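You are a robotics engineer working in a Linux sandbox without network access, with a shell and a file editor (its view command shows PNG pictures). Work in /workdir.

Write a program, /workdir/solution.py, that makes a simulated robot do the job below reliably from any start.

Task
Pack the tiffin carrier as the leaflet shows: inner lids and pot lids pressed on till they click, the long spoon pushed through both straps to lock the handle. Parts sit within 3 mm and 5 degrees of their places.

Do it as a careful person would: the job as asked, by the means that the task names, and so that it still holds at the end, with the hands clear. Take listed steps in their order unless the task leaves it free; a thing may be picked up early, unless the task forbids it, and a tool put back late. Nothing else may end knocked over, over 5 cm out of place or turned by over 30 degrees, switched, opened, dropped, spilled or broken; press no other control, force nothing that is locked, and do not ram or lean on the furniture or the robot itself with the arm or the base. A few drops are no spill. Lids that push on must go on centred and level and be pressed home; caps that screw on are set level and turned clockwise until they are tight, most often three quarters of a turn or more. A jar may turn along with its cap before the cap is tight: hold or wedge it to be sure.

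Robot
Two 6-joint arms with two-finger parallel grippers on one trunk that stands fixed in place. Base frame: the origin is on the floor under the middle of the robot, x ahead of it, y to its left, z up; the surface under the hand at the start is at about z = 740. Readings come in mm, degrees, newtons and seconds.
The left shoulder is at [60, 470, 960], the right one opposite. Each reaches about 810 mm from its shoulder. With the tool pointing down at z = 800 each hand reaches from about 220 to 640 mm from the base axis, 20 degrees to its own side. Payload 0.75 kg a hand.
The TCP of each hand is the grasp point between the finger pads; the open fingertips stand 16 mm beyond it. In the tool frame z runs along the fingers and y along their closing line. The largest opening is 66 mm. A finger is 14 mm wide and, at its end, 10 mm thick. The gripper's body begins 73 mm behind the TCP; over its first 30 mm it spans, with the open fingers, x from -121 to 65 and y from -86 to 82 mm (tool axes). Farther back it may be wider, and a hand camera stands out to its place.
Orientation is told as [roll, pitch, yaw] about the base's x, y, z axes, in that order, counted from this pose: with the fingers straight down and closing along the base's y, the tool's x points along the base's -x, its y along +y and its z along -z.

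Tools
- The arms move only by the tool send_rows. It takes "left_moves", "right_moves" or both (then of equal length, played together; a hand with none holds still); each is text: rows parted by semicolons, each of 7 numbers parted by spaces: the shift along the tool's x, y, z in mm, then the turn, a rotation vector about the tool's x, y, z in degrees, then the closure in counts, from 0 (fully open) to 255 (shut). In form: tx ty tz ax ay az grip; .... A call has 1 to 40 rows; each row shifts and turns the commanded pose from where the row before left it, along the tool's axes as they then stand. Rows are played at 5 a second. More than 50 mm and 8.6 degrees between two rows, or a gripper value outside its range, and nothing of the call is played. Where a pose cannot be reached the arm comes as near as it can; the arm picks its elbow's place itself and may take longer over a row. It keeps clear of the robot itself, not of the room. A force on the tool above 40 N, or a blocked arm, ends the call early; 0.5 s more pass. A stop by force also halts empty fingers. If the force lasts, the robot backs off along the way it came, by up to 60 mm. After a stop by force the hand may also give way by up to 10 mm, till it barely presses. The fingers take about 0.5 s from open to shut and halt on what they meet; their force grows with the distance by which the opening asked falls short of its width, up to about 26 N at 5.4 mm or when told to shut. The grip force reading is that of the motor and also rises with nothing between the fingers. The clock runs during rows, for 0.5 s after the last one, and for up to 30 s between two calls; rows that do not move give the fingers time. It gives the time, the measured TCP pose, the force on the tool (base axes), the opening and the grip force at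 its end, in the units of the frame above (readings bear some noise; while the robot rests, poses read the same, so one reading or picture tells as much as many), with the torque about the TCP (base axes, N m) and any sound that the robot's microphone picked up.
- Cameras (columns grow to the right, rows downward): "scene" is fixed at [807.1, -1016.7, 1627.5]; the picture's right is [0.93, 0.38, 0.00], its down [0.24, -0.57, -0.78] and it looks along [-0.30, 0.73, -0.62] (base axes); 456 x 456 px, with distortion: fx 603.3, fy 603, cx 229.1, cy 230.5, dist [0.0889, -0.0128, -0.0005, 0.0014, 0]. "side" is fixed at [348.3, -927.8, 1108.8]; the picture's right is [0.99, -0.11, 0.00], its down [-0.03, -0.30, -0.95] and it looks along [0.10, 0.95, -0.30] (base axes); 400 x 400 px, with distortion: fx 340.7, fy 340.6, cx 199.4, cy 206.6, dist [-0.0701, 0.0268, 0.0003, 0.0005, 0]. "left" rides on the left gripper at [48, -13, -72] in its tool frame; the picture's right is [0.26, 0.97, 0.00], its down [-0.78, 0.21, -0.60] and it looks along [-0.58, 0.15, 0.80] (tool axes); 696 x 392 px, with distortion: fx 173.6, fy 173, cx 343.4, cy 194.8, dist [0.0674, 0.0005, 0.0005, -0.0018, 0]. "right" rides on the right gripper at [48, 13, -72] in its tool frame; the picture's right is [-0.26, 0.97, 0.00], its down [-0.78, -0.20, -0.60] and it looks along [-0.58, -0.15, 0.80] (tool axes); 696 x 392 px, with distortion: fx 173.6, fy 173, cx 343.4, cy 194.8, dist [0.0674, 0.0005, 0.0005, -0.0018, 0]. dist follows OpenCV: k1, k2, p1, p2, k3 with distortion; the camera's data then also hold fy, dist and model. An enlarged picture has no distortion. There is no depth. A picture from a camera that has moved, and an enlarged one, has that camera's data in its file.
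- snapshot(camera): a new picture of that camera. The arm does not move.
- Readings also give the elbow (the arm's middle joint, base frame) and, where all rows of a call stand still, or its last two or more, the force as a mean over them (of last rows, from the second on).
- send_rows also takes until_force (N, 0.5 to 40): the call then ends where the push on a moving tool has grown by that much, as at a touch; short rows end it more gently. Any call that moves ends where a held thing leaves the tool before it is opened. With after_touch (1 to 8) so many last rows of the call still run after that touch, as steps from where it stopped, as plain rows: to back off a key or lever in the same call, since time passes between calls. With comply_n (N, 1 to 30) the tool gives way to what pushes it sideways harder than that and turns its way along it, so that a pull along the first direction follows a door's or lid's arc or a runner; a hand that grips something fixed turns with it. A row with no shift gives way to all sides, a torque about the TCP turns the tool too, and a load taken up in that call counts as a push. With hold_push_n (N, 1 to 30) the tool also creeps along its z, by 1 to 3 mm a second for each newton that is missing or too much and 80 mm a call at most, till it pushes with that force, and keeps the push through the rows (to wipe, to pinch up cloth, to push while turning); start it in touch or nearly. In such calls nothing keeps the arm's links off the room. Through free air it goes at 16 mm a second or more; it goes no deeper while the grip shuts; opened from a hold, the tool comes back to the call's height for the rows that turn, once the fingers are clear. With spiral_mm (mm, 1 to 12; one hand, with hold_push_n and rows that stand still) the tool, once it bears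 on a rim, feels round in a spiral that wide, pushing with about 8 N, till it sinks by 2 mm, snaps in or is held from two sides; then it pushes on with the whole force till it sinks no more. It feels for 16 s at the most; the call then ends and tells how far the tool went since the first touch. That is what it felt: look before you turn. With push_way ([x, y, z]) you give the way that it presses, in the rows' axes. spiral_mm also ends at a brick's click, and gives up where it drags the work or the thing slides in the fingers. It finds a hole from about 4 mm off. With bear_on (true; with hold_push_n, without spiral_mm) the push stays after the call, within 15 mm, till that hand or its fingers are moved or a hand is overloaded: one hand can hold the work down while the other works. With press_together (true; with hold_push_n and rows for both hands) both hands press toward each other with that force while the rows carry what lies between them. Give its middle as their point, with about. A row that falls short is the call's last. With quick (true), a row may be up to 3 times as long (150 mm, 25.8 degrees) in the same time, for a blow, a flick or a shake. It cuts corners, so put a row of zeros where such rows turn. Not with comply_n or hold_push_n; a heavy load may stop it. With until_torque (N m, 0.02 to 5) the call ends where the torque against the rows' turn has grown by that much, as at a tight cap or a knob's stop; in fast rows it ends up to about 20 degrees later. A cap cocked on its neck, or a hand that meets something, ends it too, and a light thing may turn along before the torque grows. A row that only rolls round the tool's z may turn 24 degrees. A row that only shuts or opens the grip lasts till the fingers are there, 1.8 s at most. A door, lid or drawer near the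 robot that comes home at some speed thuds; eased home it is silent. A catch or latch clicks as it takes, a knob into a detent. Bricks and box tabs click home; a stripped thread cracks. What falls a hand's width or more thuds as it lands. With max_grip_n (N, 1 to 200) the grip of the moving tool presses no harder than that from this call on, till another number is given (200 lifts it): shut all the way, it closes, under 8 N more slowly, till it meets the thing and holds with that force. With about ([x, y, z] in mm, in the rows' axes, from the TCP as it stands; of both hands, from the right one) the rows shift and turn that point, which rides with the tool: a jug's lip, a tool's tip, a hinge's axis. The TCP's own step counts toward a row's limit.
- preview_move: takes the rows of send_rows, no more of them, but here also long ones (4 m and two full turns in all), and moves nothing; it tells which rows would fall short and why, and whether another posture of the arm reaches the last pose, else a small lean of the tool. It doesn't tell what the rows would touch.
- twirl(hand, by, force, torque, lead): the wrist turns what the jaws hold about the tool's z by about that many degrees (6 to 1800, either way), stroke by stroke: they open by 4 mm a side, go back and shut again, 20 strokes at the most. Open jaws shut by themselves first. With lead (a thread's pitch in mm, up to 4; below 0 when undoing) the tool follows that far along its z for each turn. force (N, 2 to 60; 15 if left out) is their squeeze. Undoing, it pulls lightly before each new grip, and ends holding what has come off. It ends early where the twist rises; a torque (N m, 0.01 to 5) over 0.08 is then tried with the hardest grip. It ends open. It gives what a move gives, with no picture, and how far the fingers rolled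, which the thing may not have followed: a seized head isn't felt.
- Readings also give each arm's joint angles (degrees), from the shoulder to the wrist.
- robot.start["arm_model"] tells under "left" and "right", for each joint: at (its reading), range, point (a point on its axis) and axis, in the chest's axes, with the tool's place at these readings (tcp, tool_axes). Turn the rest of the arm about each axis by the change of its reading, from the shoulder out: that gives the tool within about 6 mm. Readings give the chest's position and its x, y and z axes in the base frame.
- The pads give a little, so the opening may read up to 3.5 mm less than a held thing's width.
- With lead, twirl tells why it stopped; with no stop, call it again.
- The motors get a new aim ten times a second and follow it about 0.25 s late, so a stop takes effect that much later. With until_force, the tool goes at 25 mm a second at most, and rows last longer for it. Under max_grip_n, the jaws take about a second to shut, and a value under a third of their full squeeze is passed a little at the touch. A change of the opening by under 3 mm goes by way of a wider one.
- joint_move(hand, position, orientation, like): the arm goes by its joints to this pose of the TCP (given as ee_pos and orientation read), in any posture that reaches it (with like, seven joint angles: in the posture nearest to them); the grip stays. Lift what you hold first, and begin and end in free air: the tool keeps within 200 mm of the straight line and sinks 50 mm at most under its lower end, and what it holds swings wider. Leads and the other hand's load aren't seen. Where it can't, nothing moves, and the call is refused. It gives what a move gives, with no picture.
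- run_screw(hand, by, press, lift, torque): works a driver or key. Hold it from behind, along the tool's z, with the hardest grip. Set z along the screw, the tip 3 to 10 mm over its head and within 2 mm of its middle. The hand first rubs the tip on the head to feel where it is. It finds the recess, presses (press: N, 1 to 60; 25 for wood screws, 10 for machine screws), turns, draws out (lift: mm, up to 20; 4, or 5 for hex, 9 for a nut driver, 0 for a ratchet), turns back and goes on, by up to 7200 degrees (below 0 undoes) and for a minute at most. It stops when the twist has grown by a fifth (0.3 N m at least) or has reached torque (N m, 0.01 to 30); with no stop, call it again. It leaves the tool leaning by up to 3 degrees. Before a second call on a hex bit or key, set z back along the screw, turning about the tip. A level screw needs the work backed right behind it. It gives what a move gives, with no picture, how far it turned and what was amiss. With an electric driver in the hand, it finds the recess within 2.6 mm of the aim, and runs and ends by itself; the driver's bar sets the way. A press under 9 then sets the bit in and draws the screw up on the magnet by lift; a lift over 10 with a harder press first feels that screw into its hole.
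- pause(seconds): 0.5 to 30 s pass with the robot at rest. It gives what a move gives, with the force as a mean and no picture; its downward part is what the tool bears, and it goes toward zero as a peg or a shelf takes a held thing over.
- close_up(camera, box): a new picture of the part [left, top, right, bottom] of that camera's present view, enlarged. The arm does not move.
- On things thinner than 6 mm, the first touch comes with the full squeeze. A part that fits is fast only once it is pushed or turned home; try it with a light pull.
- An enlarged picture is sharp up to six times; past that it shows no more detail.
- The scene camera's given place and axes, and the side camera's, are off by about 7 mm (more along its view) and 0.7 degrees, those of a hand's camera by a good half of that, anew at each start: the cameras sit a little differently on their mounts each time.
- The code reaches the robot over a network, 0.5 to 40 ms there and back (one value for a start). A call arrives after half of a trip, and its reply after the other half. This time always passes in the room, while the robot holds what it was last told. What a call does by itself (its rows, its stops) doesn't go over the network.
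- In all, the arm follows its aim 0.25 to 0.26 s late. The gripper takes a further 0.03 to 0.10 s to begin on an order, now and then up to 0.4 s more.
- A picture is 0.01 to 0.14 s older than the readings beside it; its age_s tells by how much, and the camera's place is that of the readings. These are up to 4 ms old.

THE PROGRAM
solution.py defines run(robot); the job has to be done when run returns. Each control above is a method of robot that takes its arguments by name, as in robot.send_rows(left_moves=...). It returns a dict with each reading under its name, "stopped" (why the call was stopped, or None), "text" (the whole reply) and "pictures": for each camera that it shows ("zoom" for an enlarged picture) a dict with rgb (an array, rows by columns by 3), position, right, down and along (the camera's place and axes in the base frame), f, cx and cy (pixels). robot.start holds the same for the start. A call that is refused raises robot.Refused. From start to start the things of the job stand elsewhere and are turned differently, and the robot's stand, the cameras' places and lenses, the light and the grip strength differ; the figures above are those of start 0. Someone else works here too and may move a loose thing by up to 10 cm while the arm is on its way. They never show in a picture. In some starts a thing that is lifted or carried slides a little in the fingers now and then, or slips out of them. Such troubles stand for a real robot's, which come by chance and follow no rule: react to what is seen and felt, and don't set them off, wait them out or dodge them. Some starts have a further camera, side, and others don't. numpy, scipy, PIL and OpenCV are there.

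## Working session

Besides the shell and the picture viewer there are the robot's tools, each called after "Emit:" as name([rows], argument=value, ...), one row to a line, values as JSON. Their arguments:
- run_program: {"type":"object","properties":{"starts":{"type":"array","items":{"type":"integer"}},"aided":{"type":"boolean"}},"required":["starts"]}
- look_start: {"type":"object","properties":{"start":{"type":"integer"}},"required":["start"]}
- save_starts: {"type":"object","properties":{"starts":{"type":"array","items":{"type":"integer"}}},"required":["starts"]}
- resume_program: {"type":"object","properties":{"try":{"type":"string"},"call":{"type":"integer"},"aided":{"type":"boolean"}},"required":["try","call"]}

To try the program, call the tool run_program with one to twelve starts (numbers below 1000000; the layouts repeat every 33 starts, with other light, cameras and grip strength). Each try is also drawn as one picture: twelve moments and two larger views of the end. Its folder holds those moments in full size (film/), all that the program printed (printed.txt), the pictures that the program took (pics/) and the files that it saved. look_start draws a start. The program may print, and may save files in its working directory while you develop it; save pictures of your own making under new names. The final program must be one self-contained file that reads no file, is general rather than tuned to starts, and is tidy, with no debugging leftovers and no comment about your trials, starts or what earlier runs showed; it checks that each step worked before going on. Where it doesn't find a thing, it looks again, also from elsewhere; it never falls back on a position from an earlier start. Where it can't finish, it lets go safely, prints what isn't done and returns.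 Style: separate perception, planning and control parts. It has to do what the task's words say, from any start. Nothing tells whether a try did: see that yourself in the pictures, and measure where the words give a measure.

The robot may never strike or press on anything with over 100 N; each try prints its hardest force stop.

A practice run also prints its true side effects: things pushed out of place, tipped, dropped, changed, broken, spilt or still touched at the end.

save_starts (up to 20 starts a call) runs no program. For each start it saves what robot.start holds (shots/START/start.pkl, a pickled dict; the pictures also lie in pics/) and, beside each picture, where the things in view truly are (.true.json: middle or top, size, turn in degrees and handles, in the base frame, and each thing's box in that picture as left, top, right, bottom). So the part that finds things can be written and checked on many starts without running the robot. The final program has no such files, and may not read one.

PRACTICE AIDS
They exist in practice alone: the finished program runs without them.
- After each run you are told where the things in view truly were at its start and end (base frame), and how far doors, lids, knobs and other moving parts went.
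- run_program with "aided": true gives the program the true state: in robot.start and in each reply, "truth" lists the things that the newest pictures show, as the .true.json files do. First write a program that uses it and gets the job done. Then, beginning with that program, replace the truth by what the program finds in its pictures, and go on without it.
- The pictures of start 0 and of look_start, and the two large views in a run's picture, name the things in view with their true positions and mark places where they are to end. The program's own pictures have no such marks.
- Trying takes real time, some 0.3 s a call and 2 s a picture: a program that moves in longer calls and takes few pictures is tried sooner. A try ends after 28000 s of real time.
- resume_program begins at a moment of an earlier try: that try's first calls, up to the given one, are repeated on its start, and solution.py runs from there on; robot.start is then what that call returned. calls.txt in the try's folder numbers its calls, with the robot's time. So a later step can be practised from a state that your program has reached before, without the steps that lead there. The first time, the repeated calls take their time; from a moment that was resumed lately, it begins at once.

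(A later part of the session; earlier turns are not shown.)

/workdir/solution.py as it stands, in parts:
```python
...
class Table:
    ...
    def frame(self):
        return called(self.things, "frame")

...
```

Emit:
run_program(starts=[396,399,403,406,409,411,414,417,422,426])

```text
start 396: the program ran to its end; ended at 966 s after 899 calls; force stops 0; side effects: none; picture: runs/039_start396/film.png
truly, at the start (base frame, mm): carrier frame middle [415.0, 20.0, 875.0], turned -90.0 degrees; rice tier middle [550.0, -140.0, 777.0], turned -90.0 degrees; dal tier middle [585.0, 168.0, 777.0], turned 100.0 degrees; rasam tier middle [633.0, 373.0, 777.0], turned 9.0 degrees; empty tier middle [400.0, -140.0, 777.0], turned -90.0 degrees; spice powder pot middle [515.0, -255.0, 762.0], turned -90.0 degrees; cashew pot middle [528.0, -404.0, 762.0], turned 162.0 degrees; carrier lid middle [570.0, 20.0, 764.0], turned -90.0 degrees; carrier handle middle [335.0, -280.0, 777.0], turned -90.0 degrees; long spoon middle [312.0, 28.0, 768.0], turned -90.0 degrees; inner lid middle [400.0, 180.0, 758.0], turned -90.0 degrees; inner lid middle [430.0, 393.0, 758.0], turned -3.0 degrees; pot lid middle [377.0, -415.0, 758.0], turned -106.0 degrees; pot lid middle [425.0, -255.0, 760.0], turned -90.0 degrees; spoon rest middle [312.0, 45.0, 760.0], turned -90.0 degrees; blue board middle [460.0, 20.0, 745.0], turned -90.0 degrees
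truly, at the end (base frame, mm): carrier frame middle [415.0, 20.0, 875.0], turned -90.0 degrees; rice tier middle [415.0, 21.0, 781.0], turned -70.0 degrees; dal tier middle [415.0, 20.0, 830.0], turned 81.0 degrees; rasam tier middle [415.0, 21.0, 879.0], turned -43.0 degrees; empty tier middle [415.0, 20.0, 928.0], turned -80.0 degrees; spice powder pot middle [415.0, 47.0, 918.0], turned -68.0 degrees; cashew pot middle [415.0, -6.0, 918.0], turned -133.0 degrees; carrier lid middle [414.0, 20.0, 964.0], turned -33.0 degrees; carrier handle middle [416.0, 20.0, 1005.0], turned 90.0 degrees; long spoon middle [415.0, -2.0, 983.0], turned -91.0 degrees; inner lid middle [415.0, 20.0, 843.0], turned -110.0 degrees; inner lid middle [415.0, 21.0, 892.0], turned -42.0 degrees; pot lid middle [415.0, 47.0, 937.0], turned 55.0 degrees; pot lid middle [415.0, -6.0, 937.0], turned -109.0 degrees; orange t-shirt middle [388.0, 612.0, 778.0]
The carrier is packed.

start 399: the program ran to its end; ended at 1403 s after 1302 calls; force stops 0; side effects: none; picture: runs/039_start399/film.png
truly, at the start (base frame, mm): carrier frame middle [415.0, 20.0, 875.0], turned -90.0 degrees; rice tier middle [550.0, -140.0, 777.0], turned -90.0 degrees; dal tier middle [550.0, 180.0, 777.0], turned -90.0 degrees; rasam tier middle [587.0, 319.0, 777.0], turned 86.0 degrees; empty tier middle [400.0, -140.0, 777.0], turned -90.0 degrees; spice powder pot middle [515.0, -255.0, 762.0], turned -90.0 degrees; cashew pot middle [517.0, -325.0, 762.0], turned 111.0 degrees; carrier lid middle [570.0, 20.0, 764.0], turned -90.0 degrees; carrier handle middle [335.0, -280.0, 777.0], turned -90.0 degrees; long spoon middle [312.0, 28.0, 768.0], turned -90.0 degrees; inner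 lid middle [400.0, 180.0, 758.0], turned -90.0 degrees; inner lid middle [337.0, 393.0, 758.0], turned 172.0 degrees; pot lid middle [425.0, -335.0, 760.0], turned -90.0 degrees; pot lid middle [425.0, -255.0, 760.0], turned -90.0 degrees; spoon rest middle [312.0, 45.0, 760.0], turned -90.0 degrees; blue board middle [460.0, 20.0, 745.0], turned -90.0 degrees
truly, at the end (base frame, mm): carrier frame middle [415.0, 20.0, 875.0], turned -90.0 degrees; rice tier middle [415.0, 19.0, 781.0], turned -69.0 degrees; dal tier middle [415.0, 20.0, 830.0], turned -110.0 degrees; rasam tier middle [414.0, 20.0, 879.0], turned 35.0 degrees; empty tier middle [414.0, 21.0, 928.0], turned -83.0 degrees; spice powder pot middle [415.0, 47.0, 918.0], turned -84.0 degrees; cashew pot middle [415.0, -6.0, 918.0], turned 137.0 degrees; carrier lid middle [414.0, 21.0, 964.0], turned -32.0 degrees; carrier handle middle [415.0, 21.0, 1005.0], turned 90.0 degrees; long spoon middle [415.0, -2.0, 983.0], turned -90.0 degrees; inner lid middle [415.0, 20.0, 843.0], turned -106.0 degrees; inner lid middle [414.0, 20.0, 892.0], turned 132.0 degrees; pot lid middle [415.0, 47.0, 937.0], turned -104.0 degrees; pot lid middle [415.0, -6.0, 937.0], turned -91.0 degrees; orange t-shirt middle [389.0, 612.0, 778.0]
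The carrier is packed.

start 403: the program ran to its end; ended at 1366 s after 990 calls; force stops 0; side effects: none; picture: runs/039_start403/film.png
truly, at the start (base frame, mm): carrier frame middle [465.0, 20.0, 875.0], turned -90.0 degrees; rice tier middle [600.0, -140.0, 777.0], turned -90.0 degrees; dal tier middle [600.0, 180.0, 777.0], turned -90.0 degrees; rasam tier middle [568.0, 354.0, 777.0], turned -156.0 degrees; empty tier middle [450.0, -140.0, 777.0], turned -90.0 degrees; spice powder pot middle [659.0, -248.0, 762.0], turned 177.0 degrees; cashew pot middle [518.0, -420.0, 759.0], turned -158.0 degrees; carrier lid middle [620.0, 20.0, 764.0], turned -90.0 degrees; carrier handle middle [385.0, -280.0, 777.0], turned -90.0 degrees; long spoon middle [362.0, 28.0, 768.0], turned -90.0 degrees; inner lid middle [450.0, 180.0, 758.0], turned -90.0 degrees; inner lid middle [373.0, 317.0, 758.0], turned -164.0 degrees; pot lid middle [475.0, -335.0, 760.0], turned -90.0 degrees; pot lid middle [475.0, -255.0, 760.0], turned -90.0 degrees; spoon rest middle [362.0, 45.0, 760.0], turned -90.0 degrees; blue board middle [510.0, 20.0, 745.0], turned -90.0 degrees
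truly, at the end (base frame, mm): carrier frame middle [465.0, 20.0, 875.0], turned -91.0 degrees; rice tier middle [465.0, 20.0, 781.0], turned -60.0 degrees; dal tier middle [464.0, 20.0, 830.0], turned -111.0 degrees; rasam tier middle [464.0, 20.0, 879.0], turned 151.0 degrees; empty tier middle [464.0, 21.0, 928.0], turned -81.0 degrees; spice powder pot middle [464.0, 48.0, 918.0], turned -126.0 degrees; cashew pot middle [464.0, -6.0, 918.0], turned -53.0 degrees; carrier lid middle [465.0, 20.0, 964.0], turned -47.0 degrees; carrier handle middle [465.0, 20.0, 1005.0], turned 90.0 degrees; long spoon middle [464.0, 0.0, 983.0], turned -91.0 degrees; inner lid middle [464.0, 20.0, 843.0], turned -110.0 degrees; inner lid middle [464.0, 20.0, 892.0], turned 142.0 degrees; pot lid middle [464.0, 48.0, 937.0], turned -100.0 degrees; pot lid middle [464.0, -6.0, 937.0], turned -90.0 degrees
The carrier is packed.

start 406: the program ran to its end; ended at 1095 s after 1010 calls; force stops 0; side effects: none; picture: runs/039_start406/film.png
truly, at the start (base frame, mm): carrier frame middle [465.0, -30.0, 875.0], turned -90.0 degrees; rice tier middle [616.0, -194.0, 777.0], turned -77.0 degrees; dal tier middle [590.0, 129.0, 777.0], turned 163.0 degrees; rasam tier middle [663.0, 293.0, 777.0], turned -5.0 degrees; empty tier middle [450.0, -190.0, 777.0], turned -90.0 degrees; spice powder pot middle [589.0, -307.0, 762.0], turned 173.0 degrees; cashew pot middle [560.0, -474.0, 758.0], turned -128.0 degrees; carrier lid middle [626.0, -37.0, 764.0], turned -169.0 degrees; carrier handle middle [338.0, -323.0, 777.0], turned 106.0 degrees; long spoon middle [362.0, -22.0, 768.0], turned -90.0 degrees; inner lid middle [450.0, 130.0, 758.0],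 turned -90.0 degrees; inner lid middle [449.0, 319.0, 758.0], turned 55.0 degrees; pot lid middle [478.0, -399.0, 760.0], turned -160.0 degrees; pot lid middle [475.0, -305.0, 760.0], turned -90.0 degrees; spoon rest middle [362.0, -5.0, 760.0], turned -90.0 degrees; blue board middle [510.0, -30.0, 745.0], turned -90.0 degrees
truly, at the end (base frame, mm): carrier frame middle [465.0, -30.0, 875.0], turned -90.0 degrees; rice tier middle [465.0, -29.0, 781.0], turned -57.0 degrees; dal tier middle [465.0, -29.0, 830.0], turned -158.0 degrees; rasam tier middle [465.0, -29.0, 879.0], turned -34.0 degrees; empty tier middle [465.0, -30.0, 928.0], turned -80.0 degrees; spice powder pot middle [465.0, -3.0, 918.0], turned 119.0 degrees; cashew pot middle [465.0, -56.0, 918.0], turned -44.0 degrees; carrier lid middle [465.0, -30.0, 964.0], turned 140.0 degrees; carrier handle middle [466.0, -29.0, 1005.0], turned -90.0 degrees; long spoon middle [466.0, -52.0, 983.0], turned -90.0 degrees; inner lid middle [465.0, -29.0, 843.0], turned -101.0 degrees; inner lid middle [465.0, -29.0, 892.0], turned -1.0 degrees; pot lid middle [465.0, -3.0, 937.0], turned -161.0 degrees; pot lid middle [465.0, -56.0, 937.0], turned -66.0 degrees; orange t-shirt middle [439.0, 562.0, 778.0]
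rice tier: the rice tier is not where it was
The carrier is packed.

start 409: the program ran to its end; ended at 1308 s after 1125 calls; force stops 0; side effects: none; picture: runs/039_start409/film.png
truly, at the start (base frame, mm): carrier frame middle [415.0, 70.0, 875.0], turned -90.0 degrees; rice tier middle [566.0, -131.0, 777.0], turned 115.0 degrees; dal tier middle [627.0, 211.0, 777.0], turned -167.0 degrees; rasam tier middle [629.0, 419.0, 777.0], turned 122.0 degrees; empty tier middle [400.0, -90.0, 777.0], turned -90.0 degrees; spice powder pot middle [289.0, -110.0, 762.0], turned 62.0 degrees; cashew pot middle [411.0, -319.0, 762.0], turned -88.0 degrees; carrier lid middle [570.0, 70.0, 764.0], turned -90.0 degrees; carrier handle middle [313.0, -277.0, 777.0], turned -57.0 degrees; long spoon middle [312.0, 78.0, 768.0], turned -90.0 degrees; inner lid middle [421.0, 228.0, 758.0], turned 159.0 degrees; inner lid middle [308.0, 394.0, 758.0], turned -117.0 degrees; pot lid middle [491.0, -369.0, 757.0], turned 155.0 degrees; pot lid middle [417.0, -194.0, 760.0], turned -63.0 degrees; spoon rest middle [312.0, 95.0, 760.0], turned -90.0 degrees; blue board middle [460.0, 70.0, 745.0], turned -90.0 degrees
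truly, at the end (base frame, mm): carrier frame middle [415.0, 70.0, 875.0], turned -90.0 degrees; rice tier middle [415.0, 70.0, 781.0], turned 89.0 degrees; dal tier middle [414.0, 70.0, 830.0], turned 172.0 degrees; rasam tier middle [414.0, 71.0, 879.0], turned 72.0 degrees; empty tier middle [414.0, 70.0, 928.0], turned -77.0 degrees; spice powder pot middle [414.0, 98.0, 918.0], turned 127.0 degrees; cashew pot middle [414.0, 44.0, 918.0], turned -61.0 degrees; carrier lid middle [414.0, 70.0, 964.0], turned -32.0 degrees; carrier handle middle [415.0, 71.0, 1005.0], turned 90.0 degrees; long spoon middle [415.0, 47.0, 983.0], turned -91.0 degrees; inner lid middle [414.0, 70.0, 843.0], turned -31.0 degrees; inner lid middle [414.0, 71.0, 892.0], turned -135.0 degrees; pot lid middle [414.0, 98.0, 937.0], turned -92.0 degrees; pot lid middle [414.0, 44.0, 937.0], turned -170.0 degrees
spoon: stopped in row 7 (right hand): the held thing left the tool; the commanded pose is now the measured one
The carrier is packed.

start 411: the program ran to its end; ended at 971 s after 899 calls; force stops 0; side effects: none; picture: runs/039_start411/film.png
truly, at the start (base frame, mm): carrier frame middle [465.0, -30.0, 875.0], turned -90.0 degrees; rice tier middle [600.0, -190.0, 777.0], turned -90.0 degrees; dal tier middle [674.0, 125.0, 777.0], turned -70.0 degrees; rasam tier middle [633.0, 304.0, 777.0], turned -52.0 degrees; empty tier middle [450.0, -190.0, 777.0], turned -90.0 degrees; spice powder pot middle [565.0, -305.0, 762.0], turned -90.0 degrees; cashew pot middle [636.0, -395.0, 762.0], turned -100.0 degrees; carrier lid middle [617.0, -44.0, 764.0], turned 20.0 degrees; carrier handle middle [353.0, -287.0, 777.0], turned -88.0 degrees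; long spoon middle [362.0, -22.0, 768.0], turned -90.0 degrees; inner lid middle [507.0, 130.0, 758.0], turned -12.0 degrees; inner lid middle [417.0, 316.0, 758.0], turned -42.0 degrees; pot lid middle [527.0, -468.0, 757.0], turned -59.0 degrees; pot lid middle [443.0, -345.0, 760.0], turned -141.0 degrees; spoon rest middle [362.0, -5.0, 760.0], turned -90.0 degrees; blue board middle [510.0, -30.0, 745.0], turned -90.0 degrees
truly, at the end (base frame, mm): carrier frame middle [467.0, -33.0, 875.0], turned -92.0 degrees; rice tier middle [467.0, -33.0, 781.0], turned -44.0 degrees; dal tier middle [466.0, -33.0, 830.0], turned -50.0 degrees; rasam tier middle [465.0, -32.0, 879.0], turned -102.0 degrees; empty tier middle [465.0, -33.0, 928.0], turned -71.0 degrees; spice powder pot middle [466.0, -7.0, 918.0], turned -51.0 degrees; cashew pot middle [464.0, -57.0, 918.0], turned -50.0 degrees; carrier lid middle [466.0, -33.0, 964.0], turned -26.0 degrees; carrier handle middle [468.0, -32.0, 1005.0], turned 89.0 degrees; long spoon middle [467.0, -55.0, 983.0], turned -93.0 degrees; inner lid middle [466.0, -33.0, 843.0], turned -21.0 degrees; inner lid middle [465.0, -32.0, 892.0], turned -104.0 degrees; pot lid middle [466.0, -7.0, 937.0], turned 76.0 degrees; pot lid middle [464.0, -57.0, 937.0], turned -90.0 degrees; orange t-shirt middle [439.0, 562.0, 778.0]
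The carrier is packed.

start 414: the program ran to its end; ended at 894 s after 768 calls; force stops 0; side effects: none; picture: runs/039_start414/film.png
truly, at the start (base frame, mm): carrier frame middle [415.0, -30.0, 875.0], turned -90.0 degrees; rice tier middle [550.0, -190.0, 777.0], turned -90.0 degrees; dal tier middle [550.0, 130.0, 777.0], turned -90.0 degrees; rasam tier middle [559.0, 309.0, 777.0], turned -131.0 degrees; empty tier middle [400.0, -190.0, 777.0], turned -90.0 degrees; spice powder pot middle [605.0, -323.0, 762.0], turned 134.0 degrees; cashew pot middle [534.0, -409.0, 762.0], turned 112.0 degrees; carrier lid middle [570.0, -30.0, 764.0], turned -90.0 degrees; carrier handle middle [335.0, -330.0, 777.0], turned -90.0 degrees; long spoon middle [312.0, -22.0, 768.0], turned -90.0 degrees; inner lid middle [400.0, 130.0, 758.0], turned -90.0 degrees; inner lid middle [329.0, 348.0, 758.0], turned 172.0 degrees; pot lid middle [447.0, -440.0, 760.0], turned 33.0 degrees; pot lid middle [425.0, -305.0, 760.0], turned -90.0 degrees; spoon rest middle [312.0, -5.0, 760.0], turned -90.0 degrees; blue board middle [460.0, -30.0, 745.0], turned -90.0 degrees
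truly, at the end (base frame, mm): carrier frame middle [415.0, -31.0, 875.0], turned -90.0 degrees; rice tier middle [416.0, -31.0, 781.0], turned -70.0 degrees; dal tier middle [415.0, -31.0, 830.0], turned -121.0 degrees; rasam tier middle [415.0, -31.0, 879.0], turned 169.0 degrees; empty tier middle [415.0, -31.0, 928.0], turned -80.0 degrees; spice powder pot middle [415.0, -6.0, 918.0], turned 156.0 degrees; cashew pot middle [415.0, -58.0, 918.0], turned 157.0 degrees; carrier lid middle [415.0, -32.0, 964.0], turned -151.0 degrees; carrier handle middle [415.0, -31.0, 1005.0], turned 90.0 degrees; long spoon middle [415.0, -52.0, 983.0], turned -90.0 degrees; inner lid middle [415.0, -31.0, 843.0], turned -90.0 degrees; inner lid middle [415.0, -31.0, 892.0], turned 111.0 degrees; pot lid middle [415.0, -6.0, 937.0], turned 23.0 degrees; pot lid middle [415.0, -58.0, 937.0], turned -61.0 degrees; orange t-shirt middle [389.0, 562.0, 778.0]
handle: the handle is not where it was
The carrier is packed.

start 417: the program ran to its end; ended at 951 s after 881 calls; force stops 0; side effects: none; picture: runs/039_start417/film.png
truly, at the start (base frame, mm): carrier frame middle [415.0, -30.0, 875.0], turned -90.0 degrees; rice tier middle [550.0, -190.0, 777.0], turned -90.0 degrees; dal tier middle [631.0, 121.0, 777.0], turned 112.0 degrees; rasam tier middle [652.0, 300.0, 775.0], turned 126.0 degrees; empty tier middle [400.0, -190.0, 777.0], turned -90.0 degrees; spice powder pot middle [525.0, -294.0, 762.0], turned -150.0 degrees; cashew pot middle [362.0, -444.0, 762.0], turned 95.0 degrees; carrier lid middle [570.0, -30.0, 764.0], turned -90.0 degrees; carrier handle middle [335.0, -330.0, 777.0], turned -90.0 degrees; long spoon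 middle [312.0, -22.0, 768.0], turned -90.0 degrees; inner lid middle [400.0, 130.0, 758.0], turned -90.0 degrees; inner lid middle [423.0, 288.0, 758.0], turned -56.0 degrees; pot lid middle [457.0, -471.0, 756.0], turned 139.0 degrees; pot lid middle [425.0, -305.0, 760.0], turned -90.0 degrees; orange t-shirt middle [389.0, 562.0, 778.0]; blue board middle [460.0, -30.0, 745.0], turned -90.0 degrees
truly, at the end (base frame, mm): carrier frame middle [415.0, -29.0, 875.0], turned -89.0 degrees; rice tier middle [415.0, -28.0, 781.0], turned -68.0 degrees; dal tier middle [415.0, -29.0, 830.0], turned 83.0 degrees; rasam tier middle [415.0, -29.0, 879.0], turned 104.0 degrees; empty tier middle [416.0, -30.0, 928.0], turned -79.0 degrees; spice powder pot middle [414.0, -3.0, 918.0], turned -122.0 degrees; cashew pot middle [415.0, -57.0, 918.0], turned 178.0 degrees; carrier lid middle [416.0, -29.0, 964.0], turned -151.0 degrees; carrier handle middle [416.0, -30.0, 1005.0], turned -89.0 degrees; long spoon middle [416.0, -51.0, 983.0], turned -90.0 degrees; inner lid middle [415.0, -29.0, 843.0], turned -98.0 degrees; inner lid middle [415.0, -29.0, 892.0], turned -104.0 degrees; pot lid middle [414.0, -3.0, 937.0], turned -84.0 degrees; pot lid middle [415.0, -57.0, 937.0], turned -91.0 degrees; orange t-shirt middle [389.0, 562.0, 778.0]
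The carrier is packed.

start 422: the program ran to its end; ended at 1025 s after 932 calls; force stops 0; side effects: none; picture: runs/039_start422/film.png
truly, at the start (base frame, mm): carrier frame middle [415.0, 20.0, 875.0], turned -90.0 degrees; rice tier middle [579.0, -220.0, 777.0], turned 0.0 degrees; dal tier middle [595.0, 180.0, 777.0], turned -85.0 degrees; rasam tier middle [641.0, 363.0, 776.0], turned -170.0 degrees; empty tier middle [400.0, -140.0, 777.0], turned -90.0 degrees; spice powder pot middle [356.0, -389.0, 762.0], turned 3.0 degrees; cashew pot middle [499.0, -393.0, 762.0], turned -168.0 degrees; carrier lid middle [570.0, 20.0, 764.0], turned -90.0 degrees; carrier handle middle [335.0, -280.0, 777.0], turned -90.0 degrees; long spoon middle [312.0, 28.0, 768.0], turned -90.0 degrees; inner lid middle [319.0, 208.0, 758.0], turned 89.0 degrees; inner lid middle [422.0, 354.0, 758.0], turned -90.0 degrees; pot lid middle [603.0, -340.0, 760.0], turned 44.0 degrees; pot lid middle [451.0, -271.0, 760.0], turned -69.0 degrees; spoon rest middle [312.0, 45.0, 760.0], turned -90.0 degrees; blue board middle [460.0, 20.0, 745.0], turned -90.0 degrees
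truly, at the end (base frame, mm): carrier frame middle [415.0, 20.0, 875.0], turned -90.0 degrees; rice tier middle [415.0, 20.0, 781.0], turned 31.0 degrees; dal tier middle [415.0, 21.0, 830.0], turned -102.0 degrees; rasam tier middle [415.0, 21.0, 879.0], turned 180.0 degrees; empty tier middle [414.0, 20.0, 928.0], turned -79.0 degrees; spice powder pot middle [413.0, 47.0, 918.0], turned 10.0 degrees; cashew pot middle [415.0, -7.0, 918.0], turned -95.0 degrees; carrier lid middle [414.0, 20.0, 964.0], turned -28.0 degrees; carrier handle middle [415.0, 20.0, 1005.0], turned 91.0 degrees; long spoon middle [416.0, -3.0, 983.0], turned -90.0 degrees; inner lid middle [415.0, 21.0, 843.0], turned 43.0 degrees; inner lid middle [415.0, 21.0, 892.0], turned -128.0 degrees; pot lid middle [413.0, 47.0, 937.0], turned 67.0 degrees; pot lid middle [415.0, -7.0, 937.0], turned -80.0 degrees; orange t-shirt middle [389.0, 612.0, 778.0]
The carrier is packed.

start 426: the program ran to its end; ended at 1138 s after 1038 calls; force stops 0; side effects: none; picture: runs/039_start426/film.png
truly, at the start (base frame, mm): carrier frame middle [465.0, -30.0, 875.0], turned -90.0 degrees; rice tier middle [600.0, -190.0, 777.0], turned -90.0 degrees; dal tier middle [600.0, 130.0, 777.0], turned -90.0 degrees; rasam tier middle [640.0, 282.0, 777.0], turned 150.0 degrees; empty tier middle [450.0, -190.0, 777.0], turned -90.0 degrees; spice powder pot middle [565.0, -305.0, 762.0], turned -90.0 degrees; cashew pot middle [629.0, -448.0, 762.0], turned 94.0 degrees; carrier lid middle [611.0, -23.0, 764.0], turned -171.0 degrees; carrier handle middle [394.0, -415.0, 777.0], turned -67.0 degrees; long spoon middle [362.0, -22.0, 768.0], turned -90.0 degrees;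 inner lid middle [450.0, 130.0, 758.0], turned -90.0 degrees; inner lid middle [385.0, 286.0, 758.0], turned 119.0 degrees; pot lid middle [546.0, -415.0, 760.0], turned 159.0 degrees; pot lid middle [475.0, -305.0, 760.0], turned -90.0 degrees; spoon rest middle [362.0, -5.0, 760.0], turned -90.0 degrees; blue board middle [510.0, -30.0, 745.0], turned -90.0 degrees
truly, at the end (base frame, mm): carrier frame middle [467.0, -30.0, 875.0], turned -92.0 degrees; rice tier middle [467.0, -29.0, 781.0], turned -111.0 degrees; dal tier middle [466.0, -29.0, 830.0], turned -62.0 degrees; rasam tier middle [465.0, -29.0, 879.0], turned 100.0 degrees; empty tier middle [465.0, -30.0, 928.0], turned -82.0 degrees; spice powder pot middle [467.0, -3.0, 918.0], turned -50.0 degrees; cashew pot middle [465.0, -57.0, 918.0], turned 162.0 degrees; carrier lid middle [466.0, -30.0, 964.0], turned 124.0 degrees; carrier handle middle [466.0, -30.0, 1005.0], turned 88.0 degrees; long spoon middle [466.0, -53.0, 983.0], turned -92.0 degrees; inner lid middle [466.0, -29.0, 843.0], turned -102.0 degrees; inner lid middle [465.0, -29.0, 892.0], turned 74.0 degrees; pot lid middle [467.0, -3.0, 937.0], turned 167.0 degrees; pot lid middle [465.0, -57.0, 937.0], turned -63.0 degrees; orange t-shirt middle [439.0, 562.0, 778.0]
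rice tier: something has been moved
The carrier is packed.
```

```bash
cd /workdir; cp -r src src_039; cat > dev/score039.py <<'EOF'
import numpy as np
# frame(x,y,yaw), rice, dal, rasam, empty, spice, cashew, lid, handle, spoon
D={396:[(415,20,-90),(415,21),(415,20),(415,21),(415,20),(415,47),(415,-6),(414,20),(416,20),(415,-2)],
399:[(415,20,-90),(415,19),(415,20),(414,20),(414,21),(415,47),(415,-6),(414,21),(415,21),(415,-2)],
403:[(465,20,-91),(465,20),(464,20),(464,20),(464,21),(464,48),(464,-6),(465,20),(465,20),(464,0)],
406:[(465,-30,-90),(465,-29),(465,-29),(465,-29),(465,-30),(465,-3),(465,-56),(465,-30),(466,-29),(466,-52)],
409:[(415,70,-90),(415,70),(414,70),(414,71),(414,70),(414,98),(414,44),(414,70),(415,71),(415,47)],
411:[(467,-33,-92),(467,-33),(466,-33),(465,-32),(465,-33),(466,-7),(464,-57),(466,-33),(468,-32),(467,-55)],
414:[(415,-31,-90),(416,-31),(415,-31),(415,-31),(415,-31),(415,-6),(415,-58),(415,-32),(415,-31),(415,-52)],
417:[(415,-29,-89),(415,-28),(415,-29),(415,-29),(416,-30),(414,-3),(415,-57),(416,-29),(416,-30),(416,-51)],
422:[(415,20,-90),(415,20),(415,21),(415,21),(414,20),(413,47),(415,-7),(414,20),(415,20),(416,-3)],
426:[(467,-30,-92),(467,-29),(466,-29),(465,-29),(465,-30),(467,-3),(465,-57),(466,-30),(466,-30),(466,-53)]}
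EOF
sed -n '/^N=/,$p' dev/score038.py >> dev/score039.py; python3 dev/score039.py; for d in runs/039*; do cmp solution.py $d/solution.py; done
```

```text
        rice     dal   rasam   empty   spice  cashew     lid  handle   spoon  | relative to the part below: dal rasam empty spice cashew lid
396       1.0     0.0     1.0     0.0     0.3     0.7     1.0     1.0     0.0  |  1.0  1.0  1.0  0.3  0.7  1.0
399       1.0     0.0     1.0     1.4     0.3     0.7     1.4     1.0     0.0  |  1.0  1.0  1.0  1.2  1.0  0.0
403       0.0     1.0     1.0     1.4     2.0     0.9     0.0     0.0     2.1  |  1.0  0.0  1.0  0.6  0.6  1.4
406       1.0     1.0     1.0     0.0     0.3     0.7     0.0     1.4     1.0  |  0.0  0.0  1.0  0.3  0.7  0.0
409       0.0     1.0     1.4     1.0     1.6     1.2     1.0     1.0     1.0  |  1.0  1.0  1.0  1.3  0.7  0.0
411       0.0     1.0     2.2     2.0     2.0     3.4     1.0     1.4     0.8  |  1.0  1.4  1.0  0.7  2.7  1.0
414       1.0     0.0     0.0     0.0     1.7     0.3     1.0     0.0     1.0  |  1.0  0.0  0.0  1.7  0.3  1.0
417       1.0     0.0     0.0     1.4     0.9     1.4     1.0     1.4     0.6  |  1.0  0.0  1.4  1.6  1.5  1.0
422       0.0     1.0     1.0     1.0     2.0     0.3     1.0     0.0     1.4  |  1.0  0.0  1.4  1.0  1.0  0.0
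426       1.0     1.4     2.2     2.0     1.0     1.1     1.0     1.0     1.0  |  1.0  1.0  1.0  1.1  1.0  1.0
signed (along straps toward bowl, across)
396 -1.0, 0.0 |  0.0, 0.0 | -1.0, 0.0 |  0.0, 0.0 | -0.3, 0.0 | -0.7,-0.0 | -0.0,-1.0 |  0.0, 1.0 | -0.0,-0.0 |
399  1.0,-0.0 |  0.0, 0.0 | -0.0,-1.0 | -1.0,-1.0 | -0.3, 0.0 | -0.7,-0.0 | -1.0,-1.0 | -1.0, 0.0 | -0.0,-0.0 |
403  0.0, 0.0 |  0.0,-1.0 |  0.0,-1.0 | -1.0,-1.0 | -1.3,-1.5 | -0.7,-0.5 |  0.0, 0.0 |  0.0, 0.0 | -2.0,-0.7 |
406 -1.0, 0.0 | -1.0, 0.0 | -1.0, 0.0 |  0.0, 0.0 | -0.3, 0.0 | -0.7,-0.0 |  0.0, 0.0 | -1.0, 1.0 |  0.0, 1.0 |
409  0.0, 0.0 | -0.0,-1.0 | -1.0,-1.0 | -0.0,-1.0 | -1.3,-1.0 | -0.7,-1.0 | -0.0,-1.0 | -1.0, 0.0 |  1.0,-0.0 |
411  0.0, 0.0 |  0.0,-1.0 | -0.9,-2.0 |  0.1,-2.0 |  0.8,-1.9 | -2.6,-2.2 |  0.0,-1.0 | -1.0, 1.0 | -0.0, 0.8 |
414  0.0, 1.0 |  0.0, 0.0 |  0.0, 0.0 |  0.0, 0.0 |  1.7, 0.0 |  0.3,-0.0 |  1.0,-0.0 |  0.0, 0.0 | -1.0,-0.0 |
417 -1.0, 0.0 |  0.0, 0.0 |  0.0, 0.0 |  1.0, 1.0 |  0.7,-0.5 |  1.3,-0.5 |  0.0, 1.0 |  1.0, 1.0 |  0.0, 0.6 |
422  0.0, 0.0 | -1.0, 0.0 | -1.0, 0.0 | -0.0,-1.0 | -0.3,-2.0 |  0.3,-0.0 | -0.0,-1.0 |  0.0, 0.0 |  1.0, 1.0 |
426 -1.0,-0.0 | -1.0,-1.0 | -0.9,-2.0 |  0.1,-2.0 | -0.3,-0.9 |  0.4,-1.1 |  0.0,-1.0 |  0.0,-1.0 |  1.0,-0.2 |
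mean -0.3, 0.1 | -0.3,-0.4 | -0.6,-0.7 | -0.1,-0.7 | -0.1,-0.8 | -0.4,-0.5 |  0.0,-0.5 | -0.3, 0.3 |  0.0, 0.3 |
sd    0.6, 0.3 |  0.5, 0.5 |  0.5, 0.8 |  0.5, 0.9 |  0.9, 0.8 |  1.0, 0.7 |  0.4, 0.7 |  0.6, 0.6 |  0.9, 0.5 |
```

View /workdir/runs/039_start409/film.png

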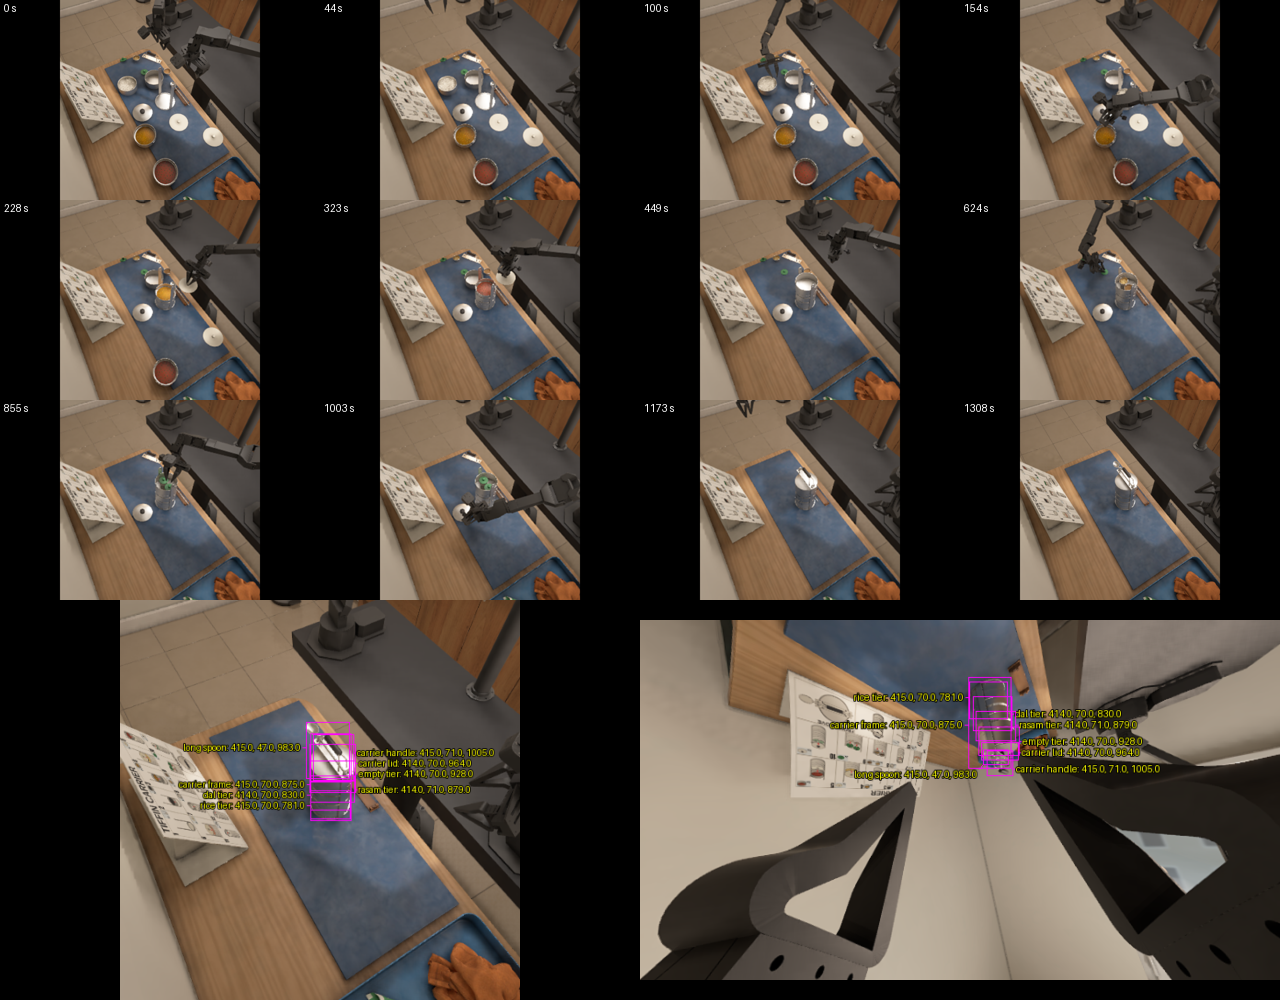

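View /workdir/runs/039_start411/film.png

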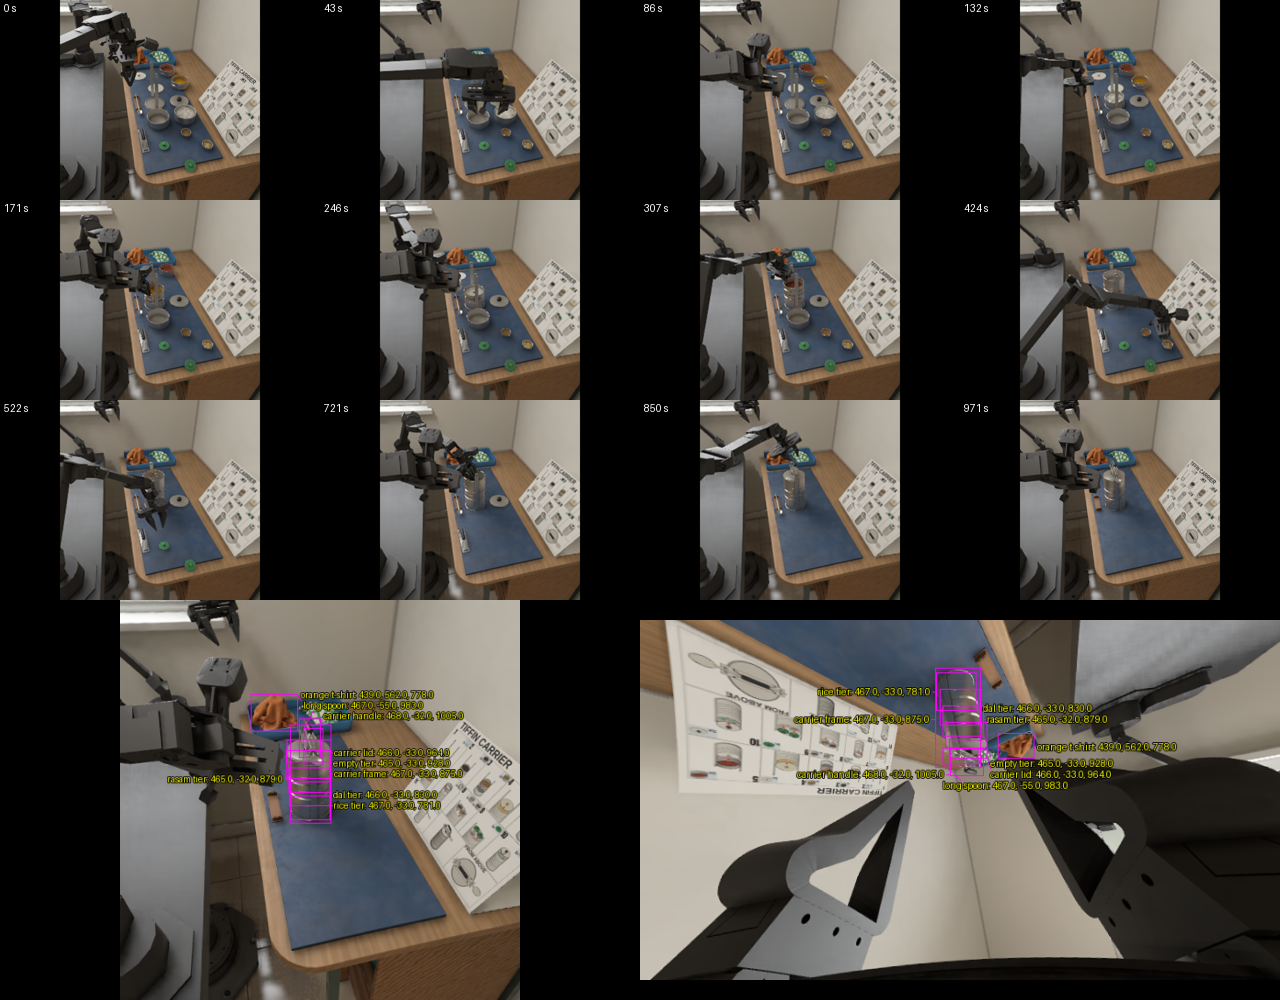

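```bash
cd /workdir; cmp solution.py runs/039_start426/solution.py && echo same; grep -n -i -E "open\(|pickle|truth|debug|trial|todo|start [0-9]|run [0-9]" solution.py; grep -n "print(" solution.py; grep -n "^import\|^from" solution.py
```

```text
same
847:    """The change of the unknowns that lays most edges on peaks, by ever finer random trials."""
852:    trials = 1.2 * random.normal(size=(1500, len(spread)))
854:        misses = (trials.astype(np.float32) @ rates.T)[..., None] - offsets
855:        score = (strengths / (1 + (misses / width)**2)).max(2).mean(1) - 0.004 * (trials**2).sum(1)
856:        best = trials[np.argsort(-score)[:25]]
858:        trials = np.r_[best, np.repeat(best, 16, axis=0) + random.normal(size=(400, len(spread))) @ jitter.T]
2570:                print(f"{self.step.name}: {mishap}")
2584:                print(mishap)
2597:                print(mishap)
2612:        print(mishap)
2613:    print("Not packed: " + ", ".join(dict.fromkeys(step.name for step in job.steps)) if job.steps else "The carrier is packed.")
7:import itertools
8:from contextlib import suppress
9:from dataclasses import dataclass, field, replace
10:from functools import lru_cache
12:import cv2
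13:import numpy as np
14:from numpy import degrees as deg, radians as rad
15:from numpy.linalg import inv, norm
16:from scipy import fft
17:from scipy.spatial import ConvexHull, cKDTree
18:from scipy.spatial.transform import Rotation
```

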